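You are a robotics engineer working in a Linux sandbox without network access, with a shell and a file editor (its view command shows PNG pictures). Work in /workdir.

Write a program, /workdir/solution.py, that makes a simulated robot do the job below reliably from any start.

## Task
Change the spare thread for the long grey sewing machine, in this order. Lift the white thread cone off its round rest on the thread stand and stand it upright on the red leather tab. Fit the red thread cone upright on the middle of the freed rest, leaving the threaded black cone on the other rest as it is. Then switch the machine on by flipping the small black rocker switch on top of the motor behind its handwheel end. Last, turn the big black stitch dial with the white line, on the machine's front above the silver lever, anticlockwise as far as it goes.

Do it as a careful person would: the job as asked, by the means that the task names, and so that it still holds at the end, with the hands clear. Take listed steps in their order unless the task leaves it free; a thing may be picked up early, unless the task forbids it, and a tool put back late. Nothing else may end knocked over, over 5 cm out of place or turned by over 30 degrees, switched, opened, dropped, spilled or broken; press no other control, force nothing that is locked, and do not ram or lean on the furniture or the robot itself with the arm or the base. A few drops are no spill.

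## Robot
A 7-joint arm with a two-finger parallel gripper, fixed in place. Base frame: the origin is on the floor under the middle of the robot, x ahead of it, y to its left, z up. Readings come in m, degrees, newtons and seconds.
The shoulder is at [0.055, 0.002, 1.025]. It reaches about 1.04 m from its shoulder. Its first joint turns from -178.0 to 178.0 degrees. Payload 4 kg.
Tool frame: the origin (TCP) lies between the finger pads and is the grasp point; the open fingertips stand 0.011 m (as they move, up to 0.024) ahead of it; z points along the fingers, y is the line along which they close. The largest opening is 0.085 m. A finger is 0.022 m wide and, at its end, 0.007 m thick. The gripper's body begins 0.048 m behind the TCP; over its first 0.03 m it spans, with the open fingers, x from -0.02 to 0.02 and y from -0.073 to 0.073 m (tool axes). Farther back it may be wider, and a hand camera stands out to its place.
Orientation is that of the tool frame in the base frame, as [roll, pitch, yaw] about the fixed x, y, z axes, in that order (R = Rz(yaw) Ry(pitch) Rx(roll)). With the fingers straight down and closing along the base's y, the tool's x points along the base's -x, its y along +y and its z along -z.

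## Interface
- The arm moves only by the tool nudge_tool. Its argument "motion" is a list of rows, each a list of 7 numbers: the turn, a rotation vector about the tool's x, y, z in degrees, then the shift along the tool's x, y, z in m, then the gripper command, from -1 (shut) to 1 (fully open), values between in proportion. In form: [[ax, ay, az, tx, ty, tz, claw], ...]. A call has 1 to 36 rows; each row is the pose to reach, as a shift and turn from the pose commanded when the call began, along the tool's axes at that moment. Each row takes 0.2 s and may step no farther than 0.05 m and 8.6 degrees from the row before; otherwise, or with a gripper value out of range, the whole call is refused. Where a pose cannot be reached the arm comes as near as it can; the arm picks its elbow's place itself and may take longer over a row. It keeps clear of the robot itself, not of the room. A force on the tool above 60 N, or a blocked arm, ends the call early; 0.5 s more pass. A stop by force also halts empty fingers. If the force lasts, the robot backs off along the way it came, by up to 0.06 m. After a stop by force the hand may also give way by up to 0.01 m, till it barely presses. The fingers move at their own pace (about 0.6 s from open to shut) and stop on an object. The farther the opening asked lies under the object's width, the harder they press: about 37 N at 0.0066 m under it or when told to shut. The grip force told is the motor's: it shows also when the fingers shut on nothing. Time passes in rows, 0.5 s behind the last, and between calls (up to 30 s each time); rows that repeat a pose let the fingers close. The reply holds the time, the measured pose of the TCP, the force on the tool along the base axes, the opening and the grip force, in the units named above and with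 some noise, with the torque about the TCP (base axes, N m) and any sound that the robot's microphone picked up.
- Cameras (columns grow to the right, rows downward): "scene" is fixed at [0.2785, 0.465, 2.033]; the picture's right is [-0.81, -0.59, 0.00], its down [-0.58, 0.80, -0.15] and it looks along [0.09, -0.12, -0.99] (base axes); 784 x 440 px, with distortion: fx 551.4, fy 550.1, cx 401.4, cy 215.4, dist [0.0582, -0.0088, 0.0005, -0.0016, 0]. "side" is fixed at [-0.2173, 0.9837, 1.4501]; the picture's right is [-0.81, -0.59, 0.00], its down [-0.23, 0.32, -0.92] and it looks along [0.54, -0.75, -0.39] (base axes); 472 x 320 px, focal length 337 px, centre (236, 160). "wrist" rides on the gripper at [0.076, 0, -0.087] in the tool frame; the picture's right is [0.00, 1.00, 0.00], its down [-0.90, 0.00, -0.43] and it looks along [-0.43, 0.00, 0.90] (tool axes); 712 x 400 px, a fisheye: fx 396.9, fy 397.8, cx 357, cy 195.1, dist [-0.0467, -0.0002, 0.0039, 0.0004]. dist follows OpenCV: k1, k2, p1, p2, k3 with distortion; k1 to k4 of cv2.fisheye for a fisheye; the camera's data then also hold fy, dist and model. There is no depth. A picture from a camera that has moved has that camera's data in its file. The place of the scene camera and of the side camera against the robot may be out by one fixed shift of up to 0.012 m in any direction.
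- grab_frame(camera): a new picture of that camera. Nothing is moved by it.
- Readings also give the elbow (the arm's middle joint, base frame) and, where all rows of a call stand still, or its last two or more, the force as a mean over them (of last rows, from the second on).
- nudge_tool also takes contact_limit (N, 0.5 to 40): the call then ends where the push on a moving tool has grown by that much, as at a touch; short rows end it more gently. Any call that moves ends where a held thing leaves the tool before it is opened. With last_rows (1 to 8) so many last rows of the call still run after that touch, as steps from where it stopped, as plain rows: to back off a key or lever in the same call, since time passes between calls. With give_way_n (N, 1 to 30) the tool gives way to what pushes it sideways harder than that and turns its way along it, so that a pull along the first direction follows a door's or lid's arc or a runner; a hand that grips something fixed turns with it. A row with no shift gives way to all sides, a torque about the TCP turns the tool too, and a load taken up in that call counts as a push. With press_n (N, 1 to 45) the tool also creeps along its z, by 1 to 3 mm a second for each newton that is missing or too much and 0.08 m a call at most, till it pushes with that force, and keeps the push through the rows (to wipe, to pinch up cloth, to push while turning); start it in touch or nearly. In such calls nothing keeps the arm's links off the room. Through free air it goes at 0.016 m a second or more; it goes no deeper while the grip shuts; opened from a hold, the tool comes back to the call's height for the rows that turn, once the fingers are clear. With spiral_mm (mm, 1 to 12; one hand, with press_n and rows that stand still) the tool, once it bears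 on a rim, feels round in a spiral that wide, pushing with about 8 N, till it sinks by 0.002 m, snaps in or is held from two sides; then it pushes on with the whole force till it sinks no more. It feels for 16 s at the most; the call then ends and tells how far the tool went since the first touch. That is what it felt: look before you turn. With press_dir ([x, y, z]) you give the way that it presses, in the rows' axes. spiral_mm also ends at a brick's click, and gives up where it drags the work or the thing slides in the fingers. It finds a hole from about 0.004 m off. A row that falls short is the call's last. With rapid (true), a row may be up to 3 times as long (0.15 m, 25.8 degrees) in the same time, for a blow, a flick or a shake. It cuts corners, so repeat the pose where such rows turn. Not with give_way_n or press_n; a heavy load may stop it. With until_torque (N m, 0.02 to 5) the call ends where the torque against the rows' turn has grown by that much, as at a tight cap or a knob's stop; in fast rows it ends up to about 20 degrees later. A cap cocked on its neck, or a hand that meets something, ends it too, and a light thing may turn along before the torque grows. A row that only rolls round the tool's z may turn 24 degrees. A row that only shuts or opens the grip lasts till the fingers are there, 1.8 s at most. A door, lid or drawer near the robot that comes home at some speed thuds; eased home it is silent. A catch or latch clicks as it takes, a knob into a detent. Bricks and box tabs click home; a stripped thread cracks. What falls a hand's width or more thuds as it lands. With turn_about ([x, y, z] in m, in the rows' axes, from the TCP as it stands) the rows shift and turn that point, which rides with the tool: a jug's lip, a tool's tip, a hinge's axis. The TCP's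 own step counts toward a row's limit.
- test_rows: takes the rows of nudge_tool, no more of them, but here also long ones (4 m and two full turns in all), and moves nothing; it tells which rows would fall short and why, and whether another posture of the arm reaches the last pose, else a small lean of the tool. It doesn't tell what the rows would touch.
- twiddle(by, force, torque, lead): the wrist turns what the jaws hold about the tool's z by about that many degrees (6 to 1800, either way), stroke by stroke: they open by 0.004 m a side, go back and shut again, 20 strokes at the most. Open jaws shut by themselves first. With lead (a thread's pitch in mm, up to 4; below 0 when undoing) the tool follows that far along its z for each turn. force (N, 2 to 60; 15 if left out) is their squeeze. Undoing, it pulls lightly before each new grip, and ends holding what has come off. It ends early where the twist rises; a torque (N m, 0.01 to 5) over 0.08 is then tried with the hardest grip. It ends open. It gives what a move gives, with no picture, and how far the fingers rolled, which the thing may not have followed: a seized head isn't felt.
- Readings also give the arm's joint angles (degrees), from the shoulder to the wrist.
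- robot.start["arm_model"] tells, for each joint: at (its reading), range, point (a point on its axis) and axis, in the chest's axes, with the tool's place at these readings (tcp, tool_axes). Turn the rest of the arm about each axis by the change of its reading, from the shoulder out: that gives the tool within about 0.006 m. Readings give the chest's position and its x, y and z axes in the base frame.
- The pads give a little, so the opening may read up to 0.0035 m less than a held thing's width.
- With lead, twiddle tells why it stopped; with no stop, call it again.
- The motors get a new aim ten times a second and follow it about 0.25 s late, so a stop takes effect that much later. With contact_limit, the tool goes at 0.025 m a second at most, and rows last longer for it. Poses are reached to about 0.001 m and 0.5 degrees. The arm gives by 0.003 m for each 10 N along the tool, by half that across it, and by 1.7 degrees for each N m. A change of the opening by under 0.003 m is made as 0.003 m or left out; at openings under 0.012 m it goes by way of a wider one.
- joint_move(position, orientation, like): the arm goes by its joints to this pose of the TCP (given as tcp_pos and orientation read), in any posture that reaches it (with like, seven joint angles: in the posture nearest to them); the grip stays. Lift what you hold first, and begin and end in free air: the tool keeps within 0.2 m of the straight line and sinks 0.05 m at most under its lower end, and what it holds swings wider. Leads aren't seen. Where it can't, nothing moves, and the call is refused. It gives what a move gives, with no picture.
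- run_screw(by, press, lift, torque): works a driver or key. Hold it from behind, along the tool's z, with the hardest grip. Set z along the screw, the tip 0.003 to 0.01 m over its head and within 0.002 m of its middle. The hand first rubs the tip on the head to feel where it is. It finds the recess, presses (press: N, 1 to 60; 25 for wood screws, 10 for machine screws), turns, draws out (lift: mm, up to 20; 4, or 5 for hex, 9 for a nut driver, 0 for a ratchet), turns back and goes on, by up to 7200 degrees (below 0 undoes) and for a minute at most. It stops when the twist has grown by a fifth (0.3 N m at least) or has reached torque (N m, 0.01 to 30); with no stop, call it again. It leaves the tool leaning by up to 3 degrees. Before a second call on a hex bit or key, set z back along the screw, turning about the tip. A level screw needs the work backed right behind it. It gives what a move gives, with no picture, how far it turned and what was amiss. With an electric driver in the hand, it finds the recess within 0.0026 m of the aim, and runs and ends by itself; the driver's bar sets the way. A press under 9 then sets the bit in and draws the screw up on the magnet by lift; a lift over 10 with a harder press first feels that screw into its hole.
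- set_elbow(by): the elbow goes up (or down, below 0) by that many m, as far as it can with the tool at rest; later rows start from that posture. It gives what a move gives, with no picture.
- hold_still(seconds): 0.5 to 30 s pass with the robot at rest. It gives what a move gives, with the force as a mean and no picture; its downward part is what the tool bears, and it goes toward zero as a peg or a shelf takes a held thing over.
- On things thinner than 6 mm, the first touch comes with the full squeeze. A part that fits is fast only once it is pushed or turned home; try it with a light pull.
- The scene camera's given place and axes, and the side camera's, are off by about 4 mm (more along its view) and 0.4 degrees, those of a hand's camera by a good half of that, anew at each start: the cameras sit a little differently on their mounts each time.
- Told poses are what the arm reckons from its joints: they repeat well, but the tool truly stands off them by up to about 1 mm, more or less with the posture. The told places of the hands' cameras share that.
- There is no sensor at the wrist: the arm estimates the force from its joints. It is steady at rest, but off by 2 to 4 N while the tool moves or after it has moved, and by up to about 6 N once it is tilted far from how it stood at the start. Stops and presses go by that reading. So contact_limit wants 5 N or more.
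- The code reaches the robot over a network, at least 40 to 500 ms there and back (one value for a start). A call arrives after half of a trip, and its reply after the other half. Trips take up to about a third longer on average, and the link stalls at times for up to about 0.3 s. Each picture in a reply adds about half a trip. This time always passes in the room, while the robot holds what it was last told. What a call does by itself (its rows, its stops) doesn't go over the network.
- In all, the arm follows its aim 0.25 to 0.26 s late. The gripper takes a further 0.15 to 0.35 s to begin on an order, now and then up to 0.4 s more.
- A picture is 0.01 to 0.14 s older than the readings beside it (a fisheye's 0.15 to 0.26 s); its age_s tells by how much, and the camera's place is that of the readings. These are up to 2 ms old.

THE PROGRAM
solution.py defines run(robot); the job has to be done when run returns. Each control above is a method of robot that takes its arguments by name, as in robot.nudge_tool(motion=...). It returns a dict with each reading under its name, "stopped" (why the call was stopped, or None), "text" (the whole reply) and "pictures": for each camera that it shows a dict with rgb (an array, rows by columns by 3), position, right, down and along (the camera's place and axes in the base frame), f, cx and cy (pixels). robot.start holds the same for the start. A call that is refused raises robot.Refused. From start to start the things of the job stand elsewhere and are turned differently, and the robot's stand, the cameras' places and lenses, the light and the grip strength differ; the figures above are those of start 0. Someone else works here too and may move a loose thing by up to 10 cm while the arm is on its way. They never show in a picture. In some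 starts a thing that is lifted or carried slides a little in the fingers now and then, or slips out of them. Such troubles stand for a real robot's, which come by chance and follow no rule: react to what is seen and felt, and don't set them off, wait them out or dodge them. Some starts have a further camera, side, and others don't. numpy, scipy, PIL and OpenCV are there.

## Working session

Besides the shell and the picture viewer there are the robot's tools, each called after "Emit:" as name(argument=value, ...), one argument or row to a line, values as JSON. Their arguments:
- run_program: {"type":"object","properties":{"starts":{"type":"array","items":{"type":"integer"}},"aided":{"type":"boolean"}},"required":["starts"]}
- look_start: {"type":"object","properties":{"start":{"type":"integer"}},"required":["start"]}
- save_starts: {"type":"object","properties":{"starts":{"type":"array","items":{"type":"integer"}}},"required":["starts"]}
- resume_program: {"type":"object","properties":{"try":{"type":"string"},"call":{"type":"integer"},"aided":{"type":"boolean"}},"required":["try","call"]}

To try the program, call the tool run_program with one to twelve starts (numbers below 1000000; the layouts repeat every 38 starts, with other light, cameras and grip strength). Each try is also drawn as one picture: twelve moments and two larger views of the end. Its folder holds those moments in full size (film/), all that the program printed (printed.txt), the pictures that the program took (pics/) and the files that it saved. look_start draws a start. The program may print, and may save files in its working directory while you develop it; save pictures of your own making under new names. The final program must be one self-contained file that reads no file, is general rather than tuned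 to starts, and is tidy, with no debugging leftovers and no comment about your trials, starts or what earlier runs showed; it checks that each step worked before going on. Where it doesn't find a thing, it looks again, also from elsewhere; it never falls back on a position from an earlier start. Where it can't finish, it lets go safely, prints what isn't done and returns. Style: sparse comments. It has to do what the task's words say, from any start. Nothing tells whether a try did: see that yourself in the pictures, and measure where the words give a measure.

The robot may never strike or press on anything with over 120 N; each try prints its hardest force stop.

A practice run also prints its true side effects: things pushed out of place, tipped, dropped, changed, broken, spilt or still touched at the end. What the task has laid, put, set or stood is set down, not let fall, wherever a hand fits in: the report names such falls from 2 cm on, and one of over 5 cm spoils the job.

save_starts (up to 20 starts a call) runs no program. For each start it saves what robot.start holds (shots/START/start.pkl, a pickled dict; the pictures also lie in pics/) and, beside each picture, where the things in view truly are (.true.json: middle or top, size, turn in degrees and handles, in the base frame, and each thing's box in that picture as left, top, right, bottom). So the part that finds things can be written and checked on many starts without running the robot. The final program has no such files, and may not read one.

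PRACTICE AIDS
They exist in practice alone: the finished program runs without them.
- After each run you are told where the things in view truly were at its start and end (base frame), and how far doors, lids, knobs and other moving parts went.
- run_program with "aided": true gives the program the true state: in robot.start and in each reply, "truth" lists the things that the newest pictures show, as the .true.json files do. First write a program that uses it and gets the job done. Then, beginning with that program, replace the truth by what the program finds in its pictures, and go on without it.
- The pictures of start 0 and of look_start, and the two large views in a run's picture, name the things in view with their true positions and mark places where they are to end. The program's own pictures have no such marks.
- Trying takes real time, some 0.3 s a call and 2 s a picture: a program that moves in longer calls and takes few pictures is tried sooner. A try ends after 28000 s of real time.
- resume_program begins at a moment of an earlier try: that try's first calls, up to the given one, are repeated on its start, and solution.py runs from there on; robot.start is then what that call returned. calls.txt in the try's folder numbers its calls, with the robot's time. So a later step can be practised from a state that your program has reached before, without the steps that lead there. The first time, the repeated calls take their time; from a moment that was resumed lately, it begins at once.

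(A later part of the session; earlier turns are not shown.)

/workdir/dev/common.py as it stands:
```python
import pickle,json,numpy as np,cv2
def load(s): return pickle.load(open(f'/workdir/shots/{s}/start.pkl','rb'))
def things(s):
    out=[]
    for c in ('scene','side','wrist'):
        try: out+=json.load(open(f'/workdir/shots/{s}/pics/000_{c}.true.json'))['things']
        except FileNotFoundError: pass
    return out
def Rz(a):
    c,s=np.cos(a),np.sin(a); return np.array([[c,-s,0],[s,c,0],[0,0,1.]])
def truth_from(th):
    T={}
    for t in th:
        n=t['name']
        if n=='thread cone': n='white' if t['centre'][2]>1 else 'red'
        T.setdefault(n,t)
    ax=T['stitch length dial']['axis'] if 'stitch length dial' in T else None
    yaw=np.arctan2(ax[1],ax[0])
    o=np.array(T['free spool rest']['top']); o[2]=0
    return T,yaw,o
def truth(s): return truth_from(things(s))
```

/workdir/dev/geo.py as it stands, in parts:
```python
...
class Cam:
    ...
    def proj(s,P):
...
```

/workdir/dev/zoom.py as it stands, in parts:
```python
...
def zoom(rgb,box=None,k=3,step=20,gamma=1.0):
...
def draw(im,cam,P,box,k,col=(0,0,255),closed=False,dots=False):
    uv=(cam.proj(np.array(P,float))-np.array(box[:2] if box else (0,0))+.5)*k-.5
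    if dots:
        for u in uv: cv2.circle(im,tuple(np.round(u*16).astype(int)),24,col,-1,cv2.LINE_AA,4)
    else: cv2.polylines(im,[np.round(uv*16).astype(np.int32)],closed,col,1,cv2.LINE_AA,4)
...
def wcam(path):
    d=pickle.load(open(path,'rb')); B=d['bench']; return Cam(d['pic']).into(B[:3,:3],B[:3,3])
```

View /workdir/v/a.png

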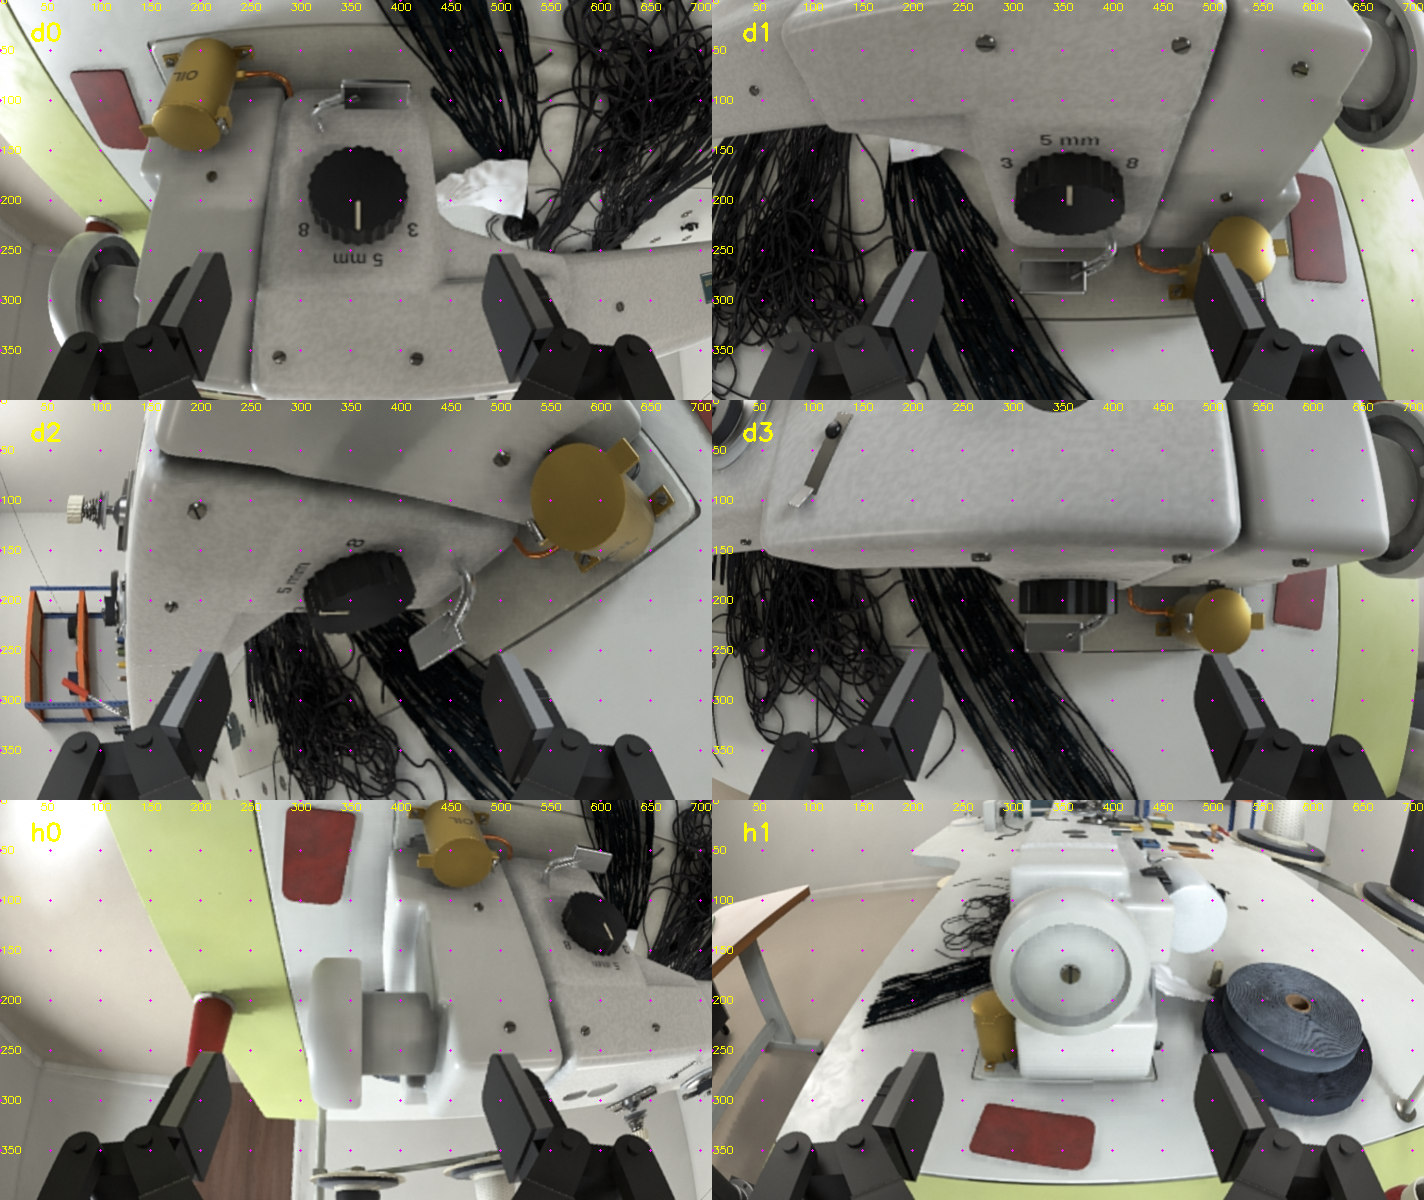

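View /workdir/v/b.png

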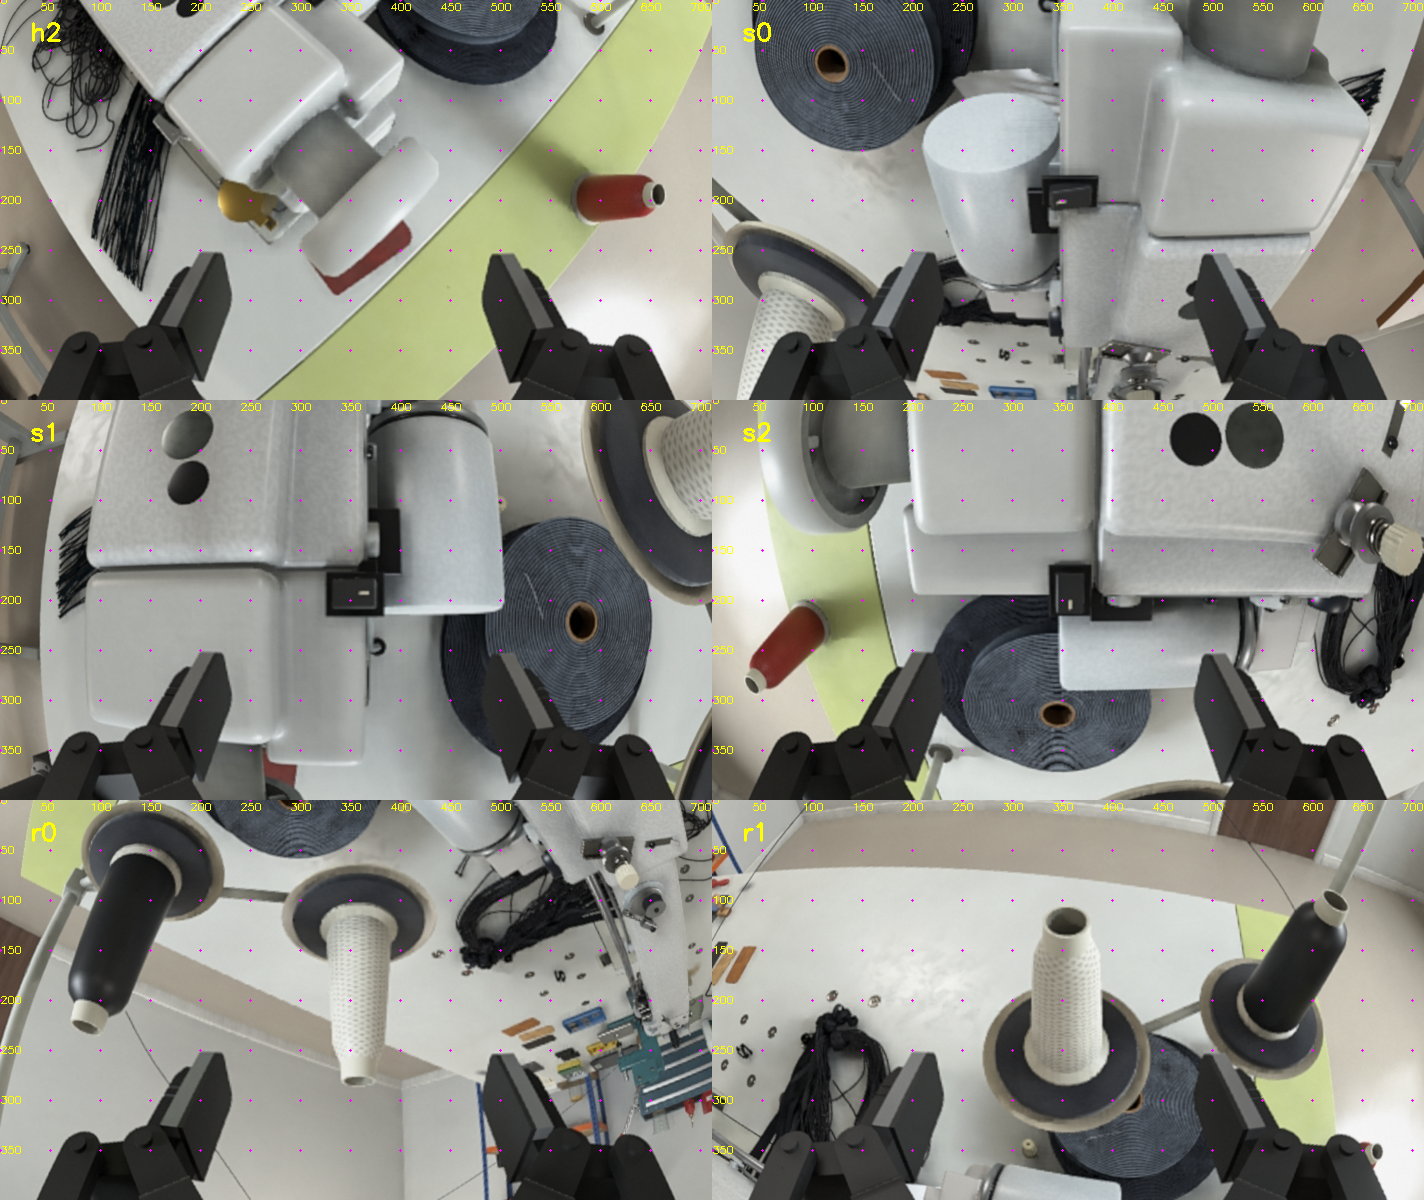

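View /workdir/v/c.png

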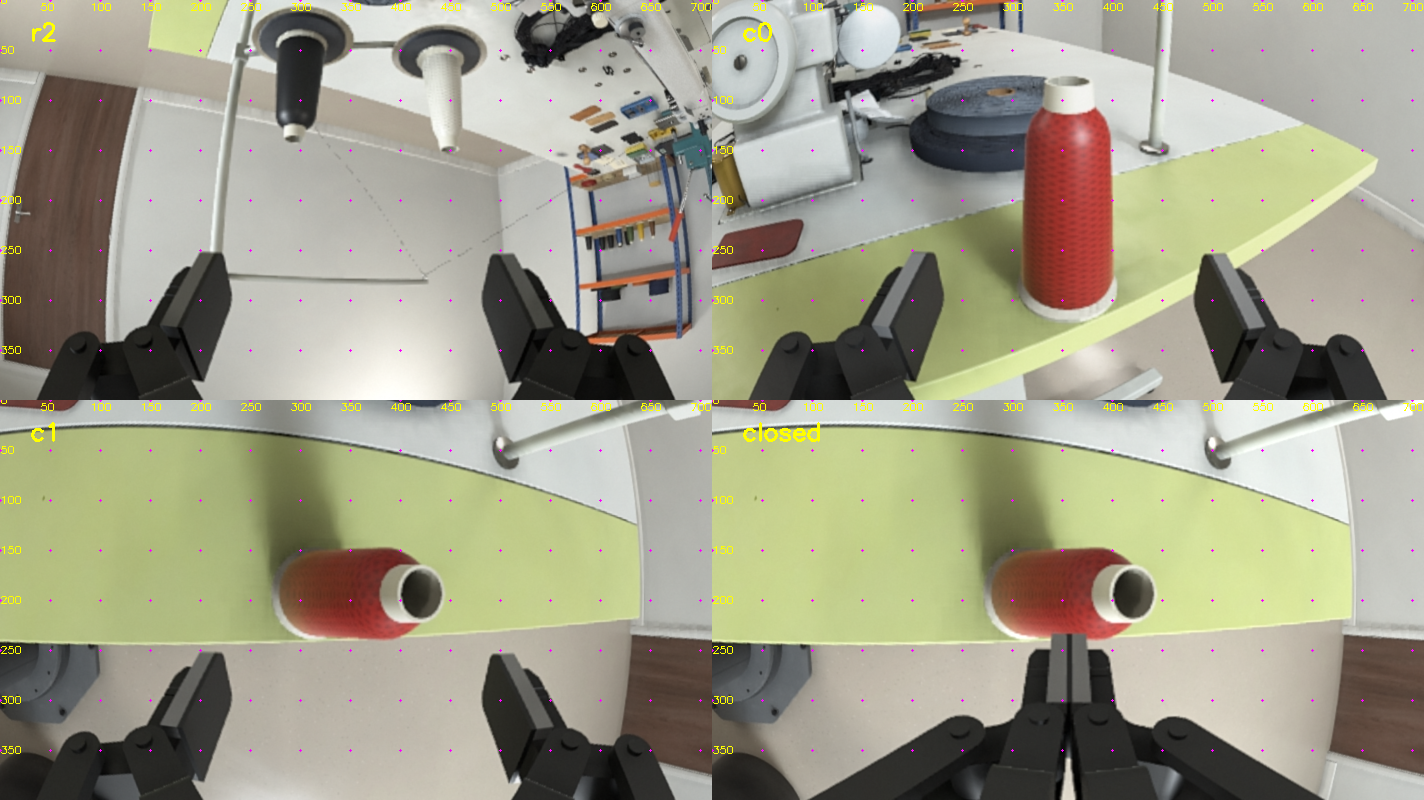

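```bash
cd /workdir; cat > dev/ba.py <<'E'
import sys; sys.path.insert(0,'/workdir/dev')
from zoom import *
from scipy.optimize import least_squares
np.set_printoptions(precision=4,suppress=True)
O={'A':dict(d0=(279,357),d1=(470,45),d2=(197,110),d3=(470,158),h0=(585,231)),
'B':dict(d0=(416,358),d1=(274,43),d2=(171,206),d3=(269,157),h0=(655,228)),
'C':dict(d1=(589,68),d3=(589,162),h0=(509,227)),
'D':dict(d0=(211,176),d1=(514,197),d2=(502,58),h0=(478,107)),
'hw':dict(h1=(358,173),c0=(28,62)),
'mark':dict(s0=(349,202),s1=(364,192),s2=(357,204)),
'core':dict(s0=(119,62),s1=(581,222),s2=(345,314),h1=(586,203)),
'dot1':dict(s1=(188,82),s2=(483,39)),'dot2':dict(s1=(187,35),s2=(542,36)),
'pole':dict(c0=(442,149),c1=(507,52),h2=(594,27),h1=(692,310)),
'line_in':dict(d0=(357.5,202),d1=(357.5,205),d2=(347,212)),
'oil':dict(d0=(186,125),d1=(531,247),d2=(577,97),d3=(510,223),h0=(460,61)),
'knob':dict(d2=(74,110),r0=(628,78),s2=(690,150)),
'redtop':dict(c0=(356,80),c1=(421,194),h2=(658,194),s2=(43,283)),
'whitetop':dict(r0=(358,281),r1=(354,119),r2=(451,149)),
'blacktop':dict(r0=(87,226),r1=(625,99),r2=(292,139)),
}
names=sorted({n for o in O.values() for n in o}|{'closed','half'})
C0={n:wcam(f'/workdir/runs/004_start21/{n}.pkl') for n in names}
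import copy
def cams(m):
    out={}
    for n,c in C0.items():
        c=copy.copy(c); c.p=c.p+c.R@m[:3]; c.R=c.R@Rot.from_rotvec(m[3:6]).as_matrix(); out[n]=c
    return out
def res(m):
    C=cams(m); r=[]
    for k,o in O.items():
        X,_=tri([(C[n],uv) for n,uv in o.items()])
        r+=[C[n].proj(X)-uv for n,uv in o.items()]
    return np.concatenate(r)
sol=least_squares(res,np.zeros(6),loss='soft_l1',x_scale=.001,diff_step=None)
C=cams(sol.x)
if __name__=='__main__':
    print(sol.x[:3],np.degrees(sol.x[3:]),np.std(res(np.zeros(6))),np.std(sol.fun))
    for k,o in O.items(): print(k,*tri([(C[n],uv) for n,uv in o.items()]))
E
python3 dev/ba.py
python3 - <<'E'
import sys; sys.path.insert(0,'/workdir/dev')
from ba import *
def circ(c,r,ax,n=60):
    t=np.linspace(0,2*np.pi,n); e=np.eye(3); u,v=e[(ax+1)%3],e[(ax+2)%3]
    return np.array(c)+r*(np.cos(t)[:,None]*u+np.sin(t)[:,None]*v)
ims=[]
for n in ['d0','d1','d2','d3']:
    box=(285,125,435,275); im=zoom(C[n].rgb,box,4.5,20,.5)
    for x in (-.325,-.307): draw(im,C[n],circ((x,.009,.925),.026,0),box,4.5)
    ims.append(im)
a=np.vstack([np.hstack(ims[:2]),np.hstack(ims[2:])])
cv2.imwrite('v/a.png',a)
ims=[]
for n,box in [('s0',(316,155,396,235)),('s1',(316,155,396,235)),('s2',(316,155,396,235)),('h1',(410,45,490,125))]:
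    ims.append(zoom(C[n].rgb,box,6,10,.5))
cv2.imwrite('v/b.png',np.vstack([np.hstack(ims[:2]),np.hstack(ims[2:])]))
E
```

```text
[ 0.0006 -0.0003 -0.0044] [-0.1119 -0.1621 -0.3663] 1.5910008866342558 0.8308576044932985
A [-0.3066 -0.0321  1.0148] [[-0.4, -0.8], [-1.1, 0.4], [-1.4, 1.2], [0.6, -0.3], [-0.5, 0.4]]
B [-0.3064  0.0384  1.0145] [[-0.3, -0.0], [-0.8, -0.0], [-0.1, 0.3], [1.3, -1.2], [0.4, -0.3]]
C [-0.3058 -0.0871  1.0101] [[-0.9, 0.9], [0.6, 0.2], [-0.1, 0.7]]
D [-0.3058 -0.0876  0.9042] [[0.5, -0.2], [0.8, -0.6], [-0.3, 0.8], [-0.3, -0.2]]
hw [-0.2533 -0.2034  0.9849] [[-0.6, 0.4], [0.4, -0.4]]
mark [-0.1685 -0.059   1.019 ] [[0.4, -0.1], [0.1, 0.3], [0.4, 0.3]]
core [ 0.0375 -0.0722  0.8645] [[0.7, -0.1], [1.5, 0.5], [0.2, -0.9], [-0.0, -0.2]]
dot1 [-0.2456 -0.0123  1.0376] [[-0.0, 0.0], [0.0, 0.0]]
dot2 [-0.2498  0.012   1.0383] [[0.1, -0.6], [-0.7, -0.2]]
pole [ 0.156  -0.2399  0.8222] [[-0.7, -1.3], [-2.2, 2.0], [0.9, -1.7], [-0.6, 0.6]]
line_in [-0.3276  0.0079  0.9347] [[-0.1, -0.6], [0.3, -1.5], [0.2, 1.0]]
oil [-0.3329 -0.1019  0.8835] [[0.4, 0.8], [-0.5, 2.9], [1.1, -0.1], [1.5, -1.9], [1.2, 0.4]]
knob [-0.2198  0.0684  1.0777] [[-0.2, 0.1], [-0.3, 0.1], [-0.1, -0.7]]
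redtop [-0.0422 -0.3846  0.9536] [[-0.3, 2.2], [-0.0, -1.3], [-0.2, -0.6], [-1.1, 0.5]]
whitetop [-0.0014  0.0006  1.1874] [[1.3, -0.5], [0.0, 0.0], [-0.7, 0.3]]
blacktop [ 0.0671 -0.1779  1.1877] [[-2.1, 0.1], [-0.7, -0.3], [0.9, -0.3]]
```

View /workdir/v/a.png

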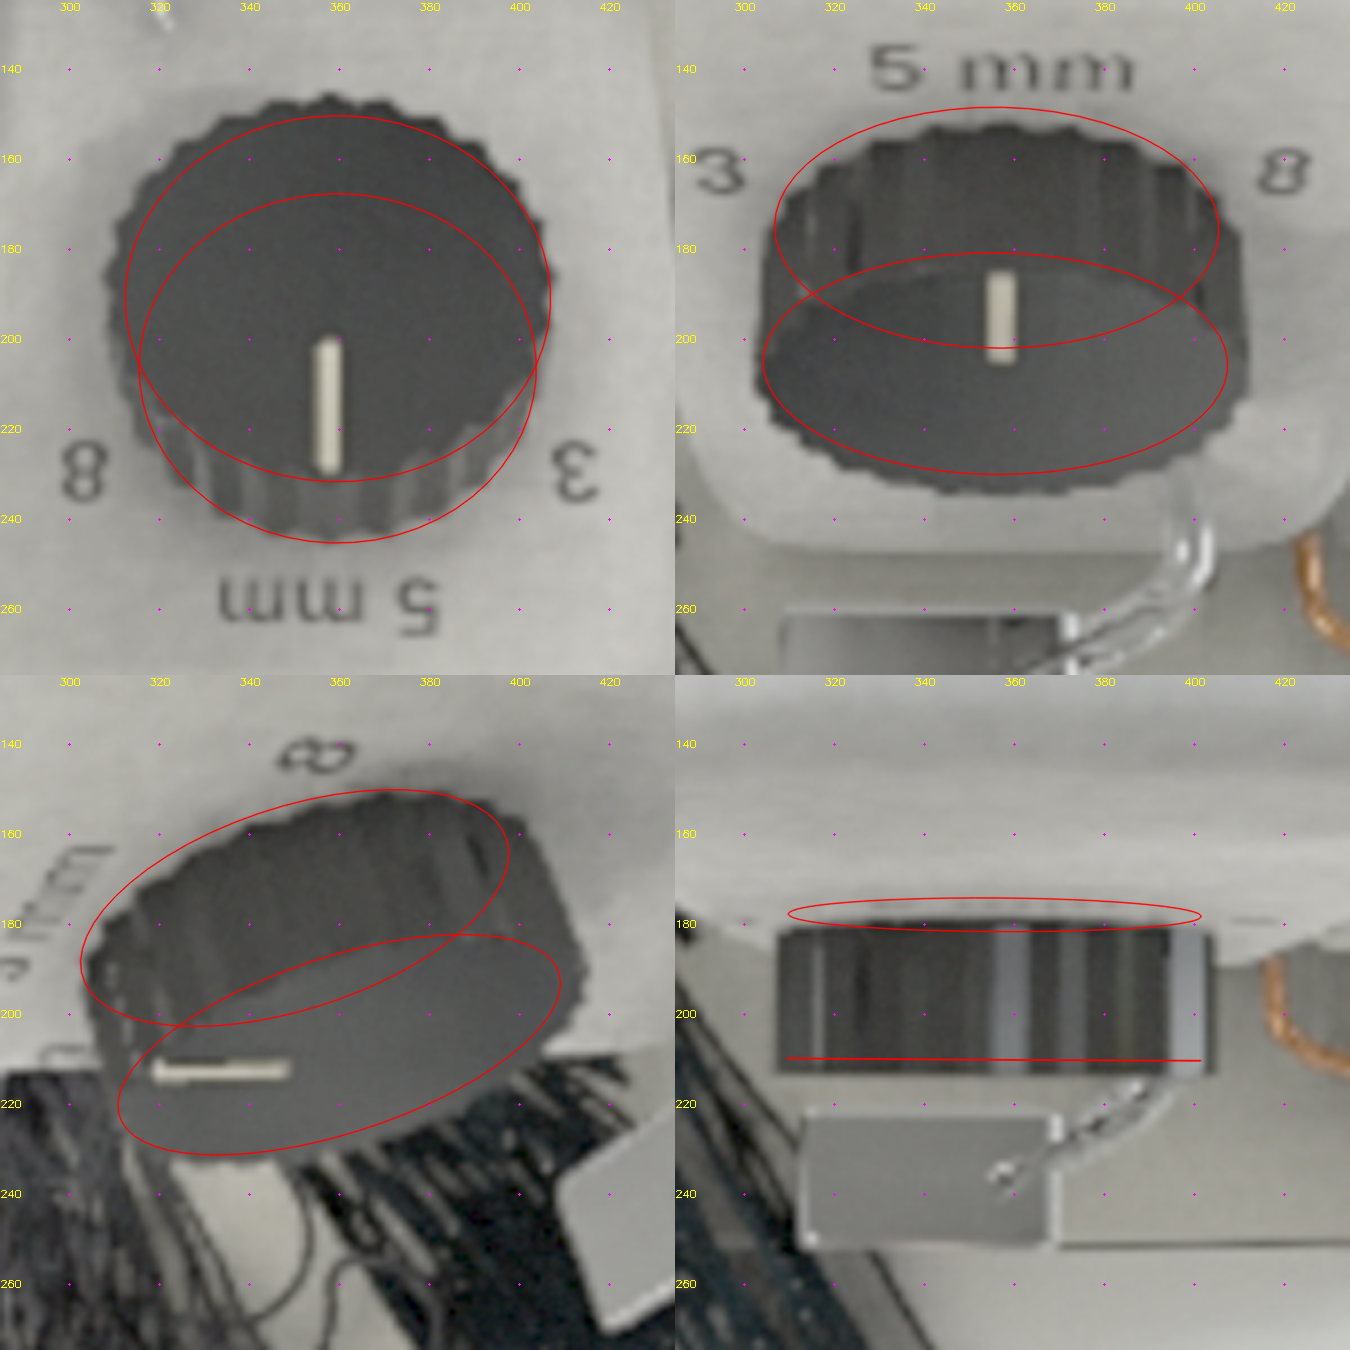

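View /workdir/v/b.png

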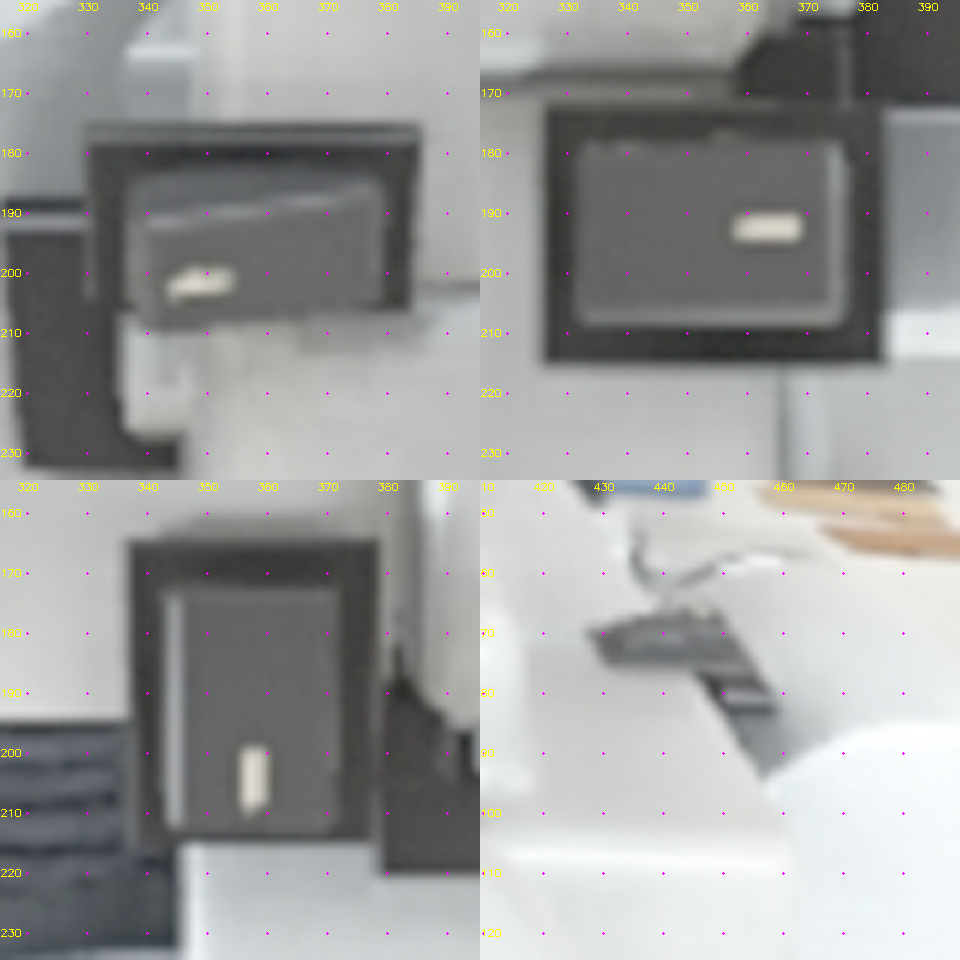

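```bash
cd /workdir; cat > dev/t3.py <<'E'
import sys; sys.path.insert(0,'/workdir/dev')
from ba import *
def circ(c,r,ax,n=60):
    t=np.linspace(0,2*np.pi,n); e=np.eye(3); u,v=e[(ax+1)%3],e[(ax+2)%3]
    return np.array(c)+r*(np.cos(t)[:,None]*u+np.sin(t)[:,None]*v)
if __name__=='__main__':
  prof=[(0,.033),(.006,.033),(.008,.029),(.1,.0215),(.118,.015),(.12,.0125),(.135,.012)]
  ims=[]
  for n,box,f in [('c0',(296,65,416,330),(-.042,-.385,.82)),('r0',(275,55,440,320),(-.001,0,1.053)),('r1',(265,80,445,345),(-.001,0,1.053))]:
    k=3.3; im=zoom(C[n].rgb,box,k,20,.8)
    for h,r in prof: draw(im,C[n],circ(np.array(f)+[0,0,h],r,2),box,k,(255,128,0))
    if n!='c0':
        draw(im,C[n],circ(f,.06,2),box,k,(0,255,0)); draw(im,C[n],circ(np.array(f)-[0,0,.005],.07,2),box,k,(0,0,255))
    ims.append(im)
  cv2.imwrite('v/a.png',np.hstack(ims))
E
python3 dev/t3.py
```

```text
(no output)
```

View /workdir/v/a.png

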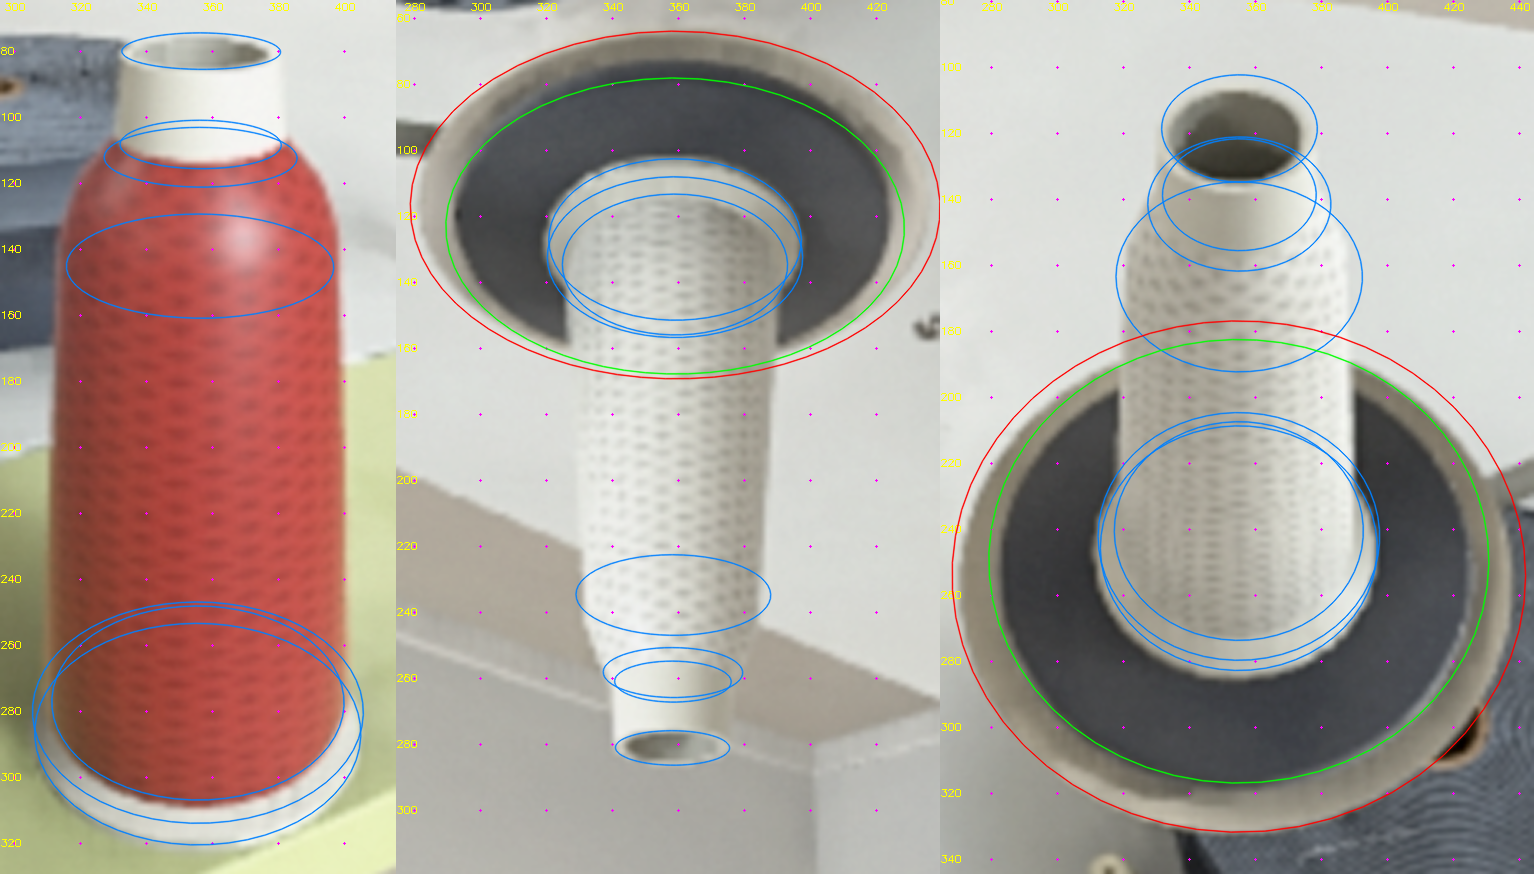

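```bash
cd /workdir; cat > dev/t4.py <<'E'
import sys; sys.path.insert(0,'/workdir/dev')
from t3 import *
import itertools
B=[((-0.307,-0.135,.82),(-0.168,0.1,1.012)),((-0.307,-0.135,.82),(-0.205,0.1,1.04)),((-0.305,-0.16,.82),(-0.185,-0.13,.905)),
((-0.17,-0.06,.935),(-0.105,0.03,1.003)),((-0.353,0.0,.866),(-0.33,0.037,.874)),((-0.345,-0.022,.865),(-0.305,0.0,.895)),((-0.352,-0.165,.82),(-0.18,0.1,.824))]
ims=[]
for n in ['h0','h1','h2','c0','d2','s0']:
    im=zoom(C[n].rgb,None,1,1000,.9)
    for i,(lo,hi) in enumerate(B):
        cs=np.array(list(itertools.product(*zip(lo,hi))))
        for a,b in itertools.combinations(cs,2):
            if (a!=b).sum()==1: draw(im,C[n],np.linspace(a,b,12),None,1,[(0,0,255),(255,0,0),(0,160,0),(255,0,255),(0,200,255),(255,255,0),(0,100,200)][i])
    for y,r in((-.204,.052),(-.176,.052),(-.135,.036)): draw(im,C[n],circ((-.252,y,.984),r,1),None,1,(0,128,255))
    for z in(.825,.886): draw(im,C[n],circ((-.332,-.101,z),.02,2),None,1,(0,0,255))
    ims.append(im)
cv2.imwrite('v/a.png',np.vstack([np.hstack(ims[i:i+2]) for i in range(0,len(ims),2)]))
E
python3 dev/t4.py
```

```text
(no output)
```

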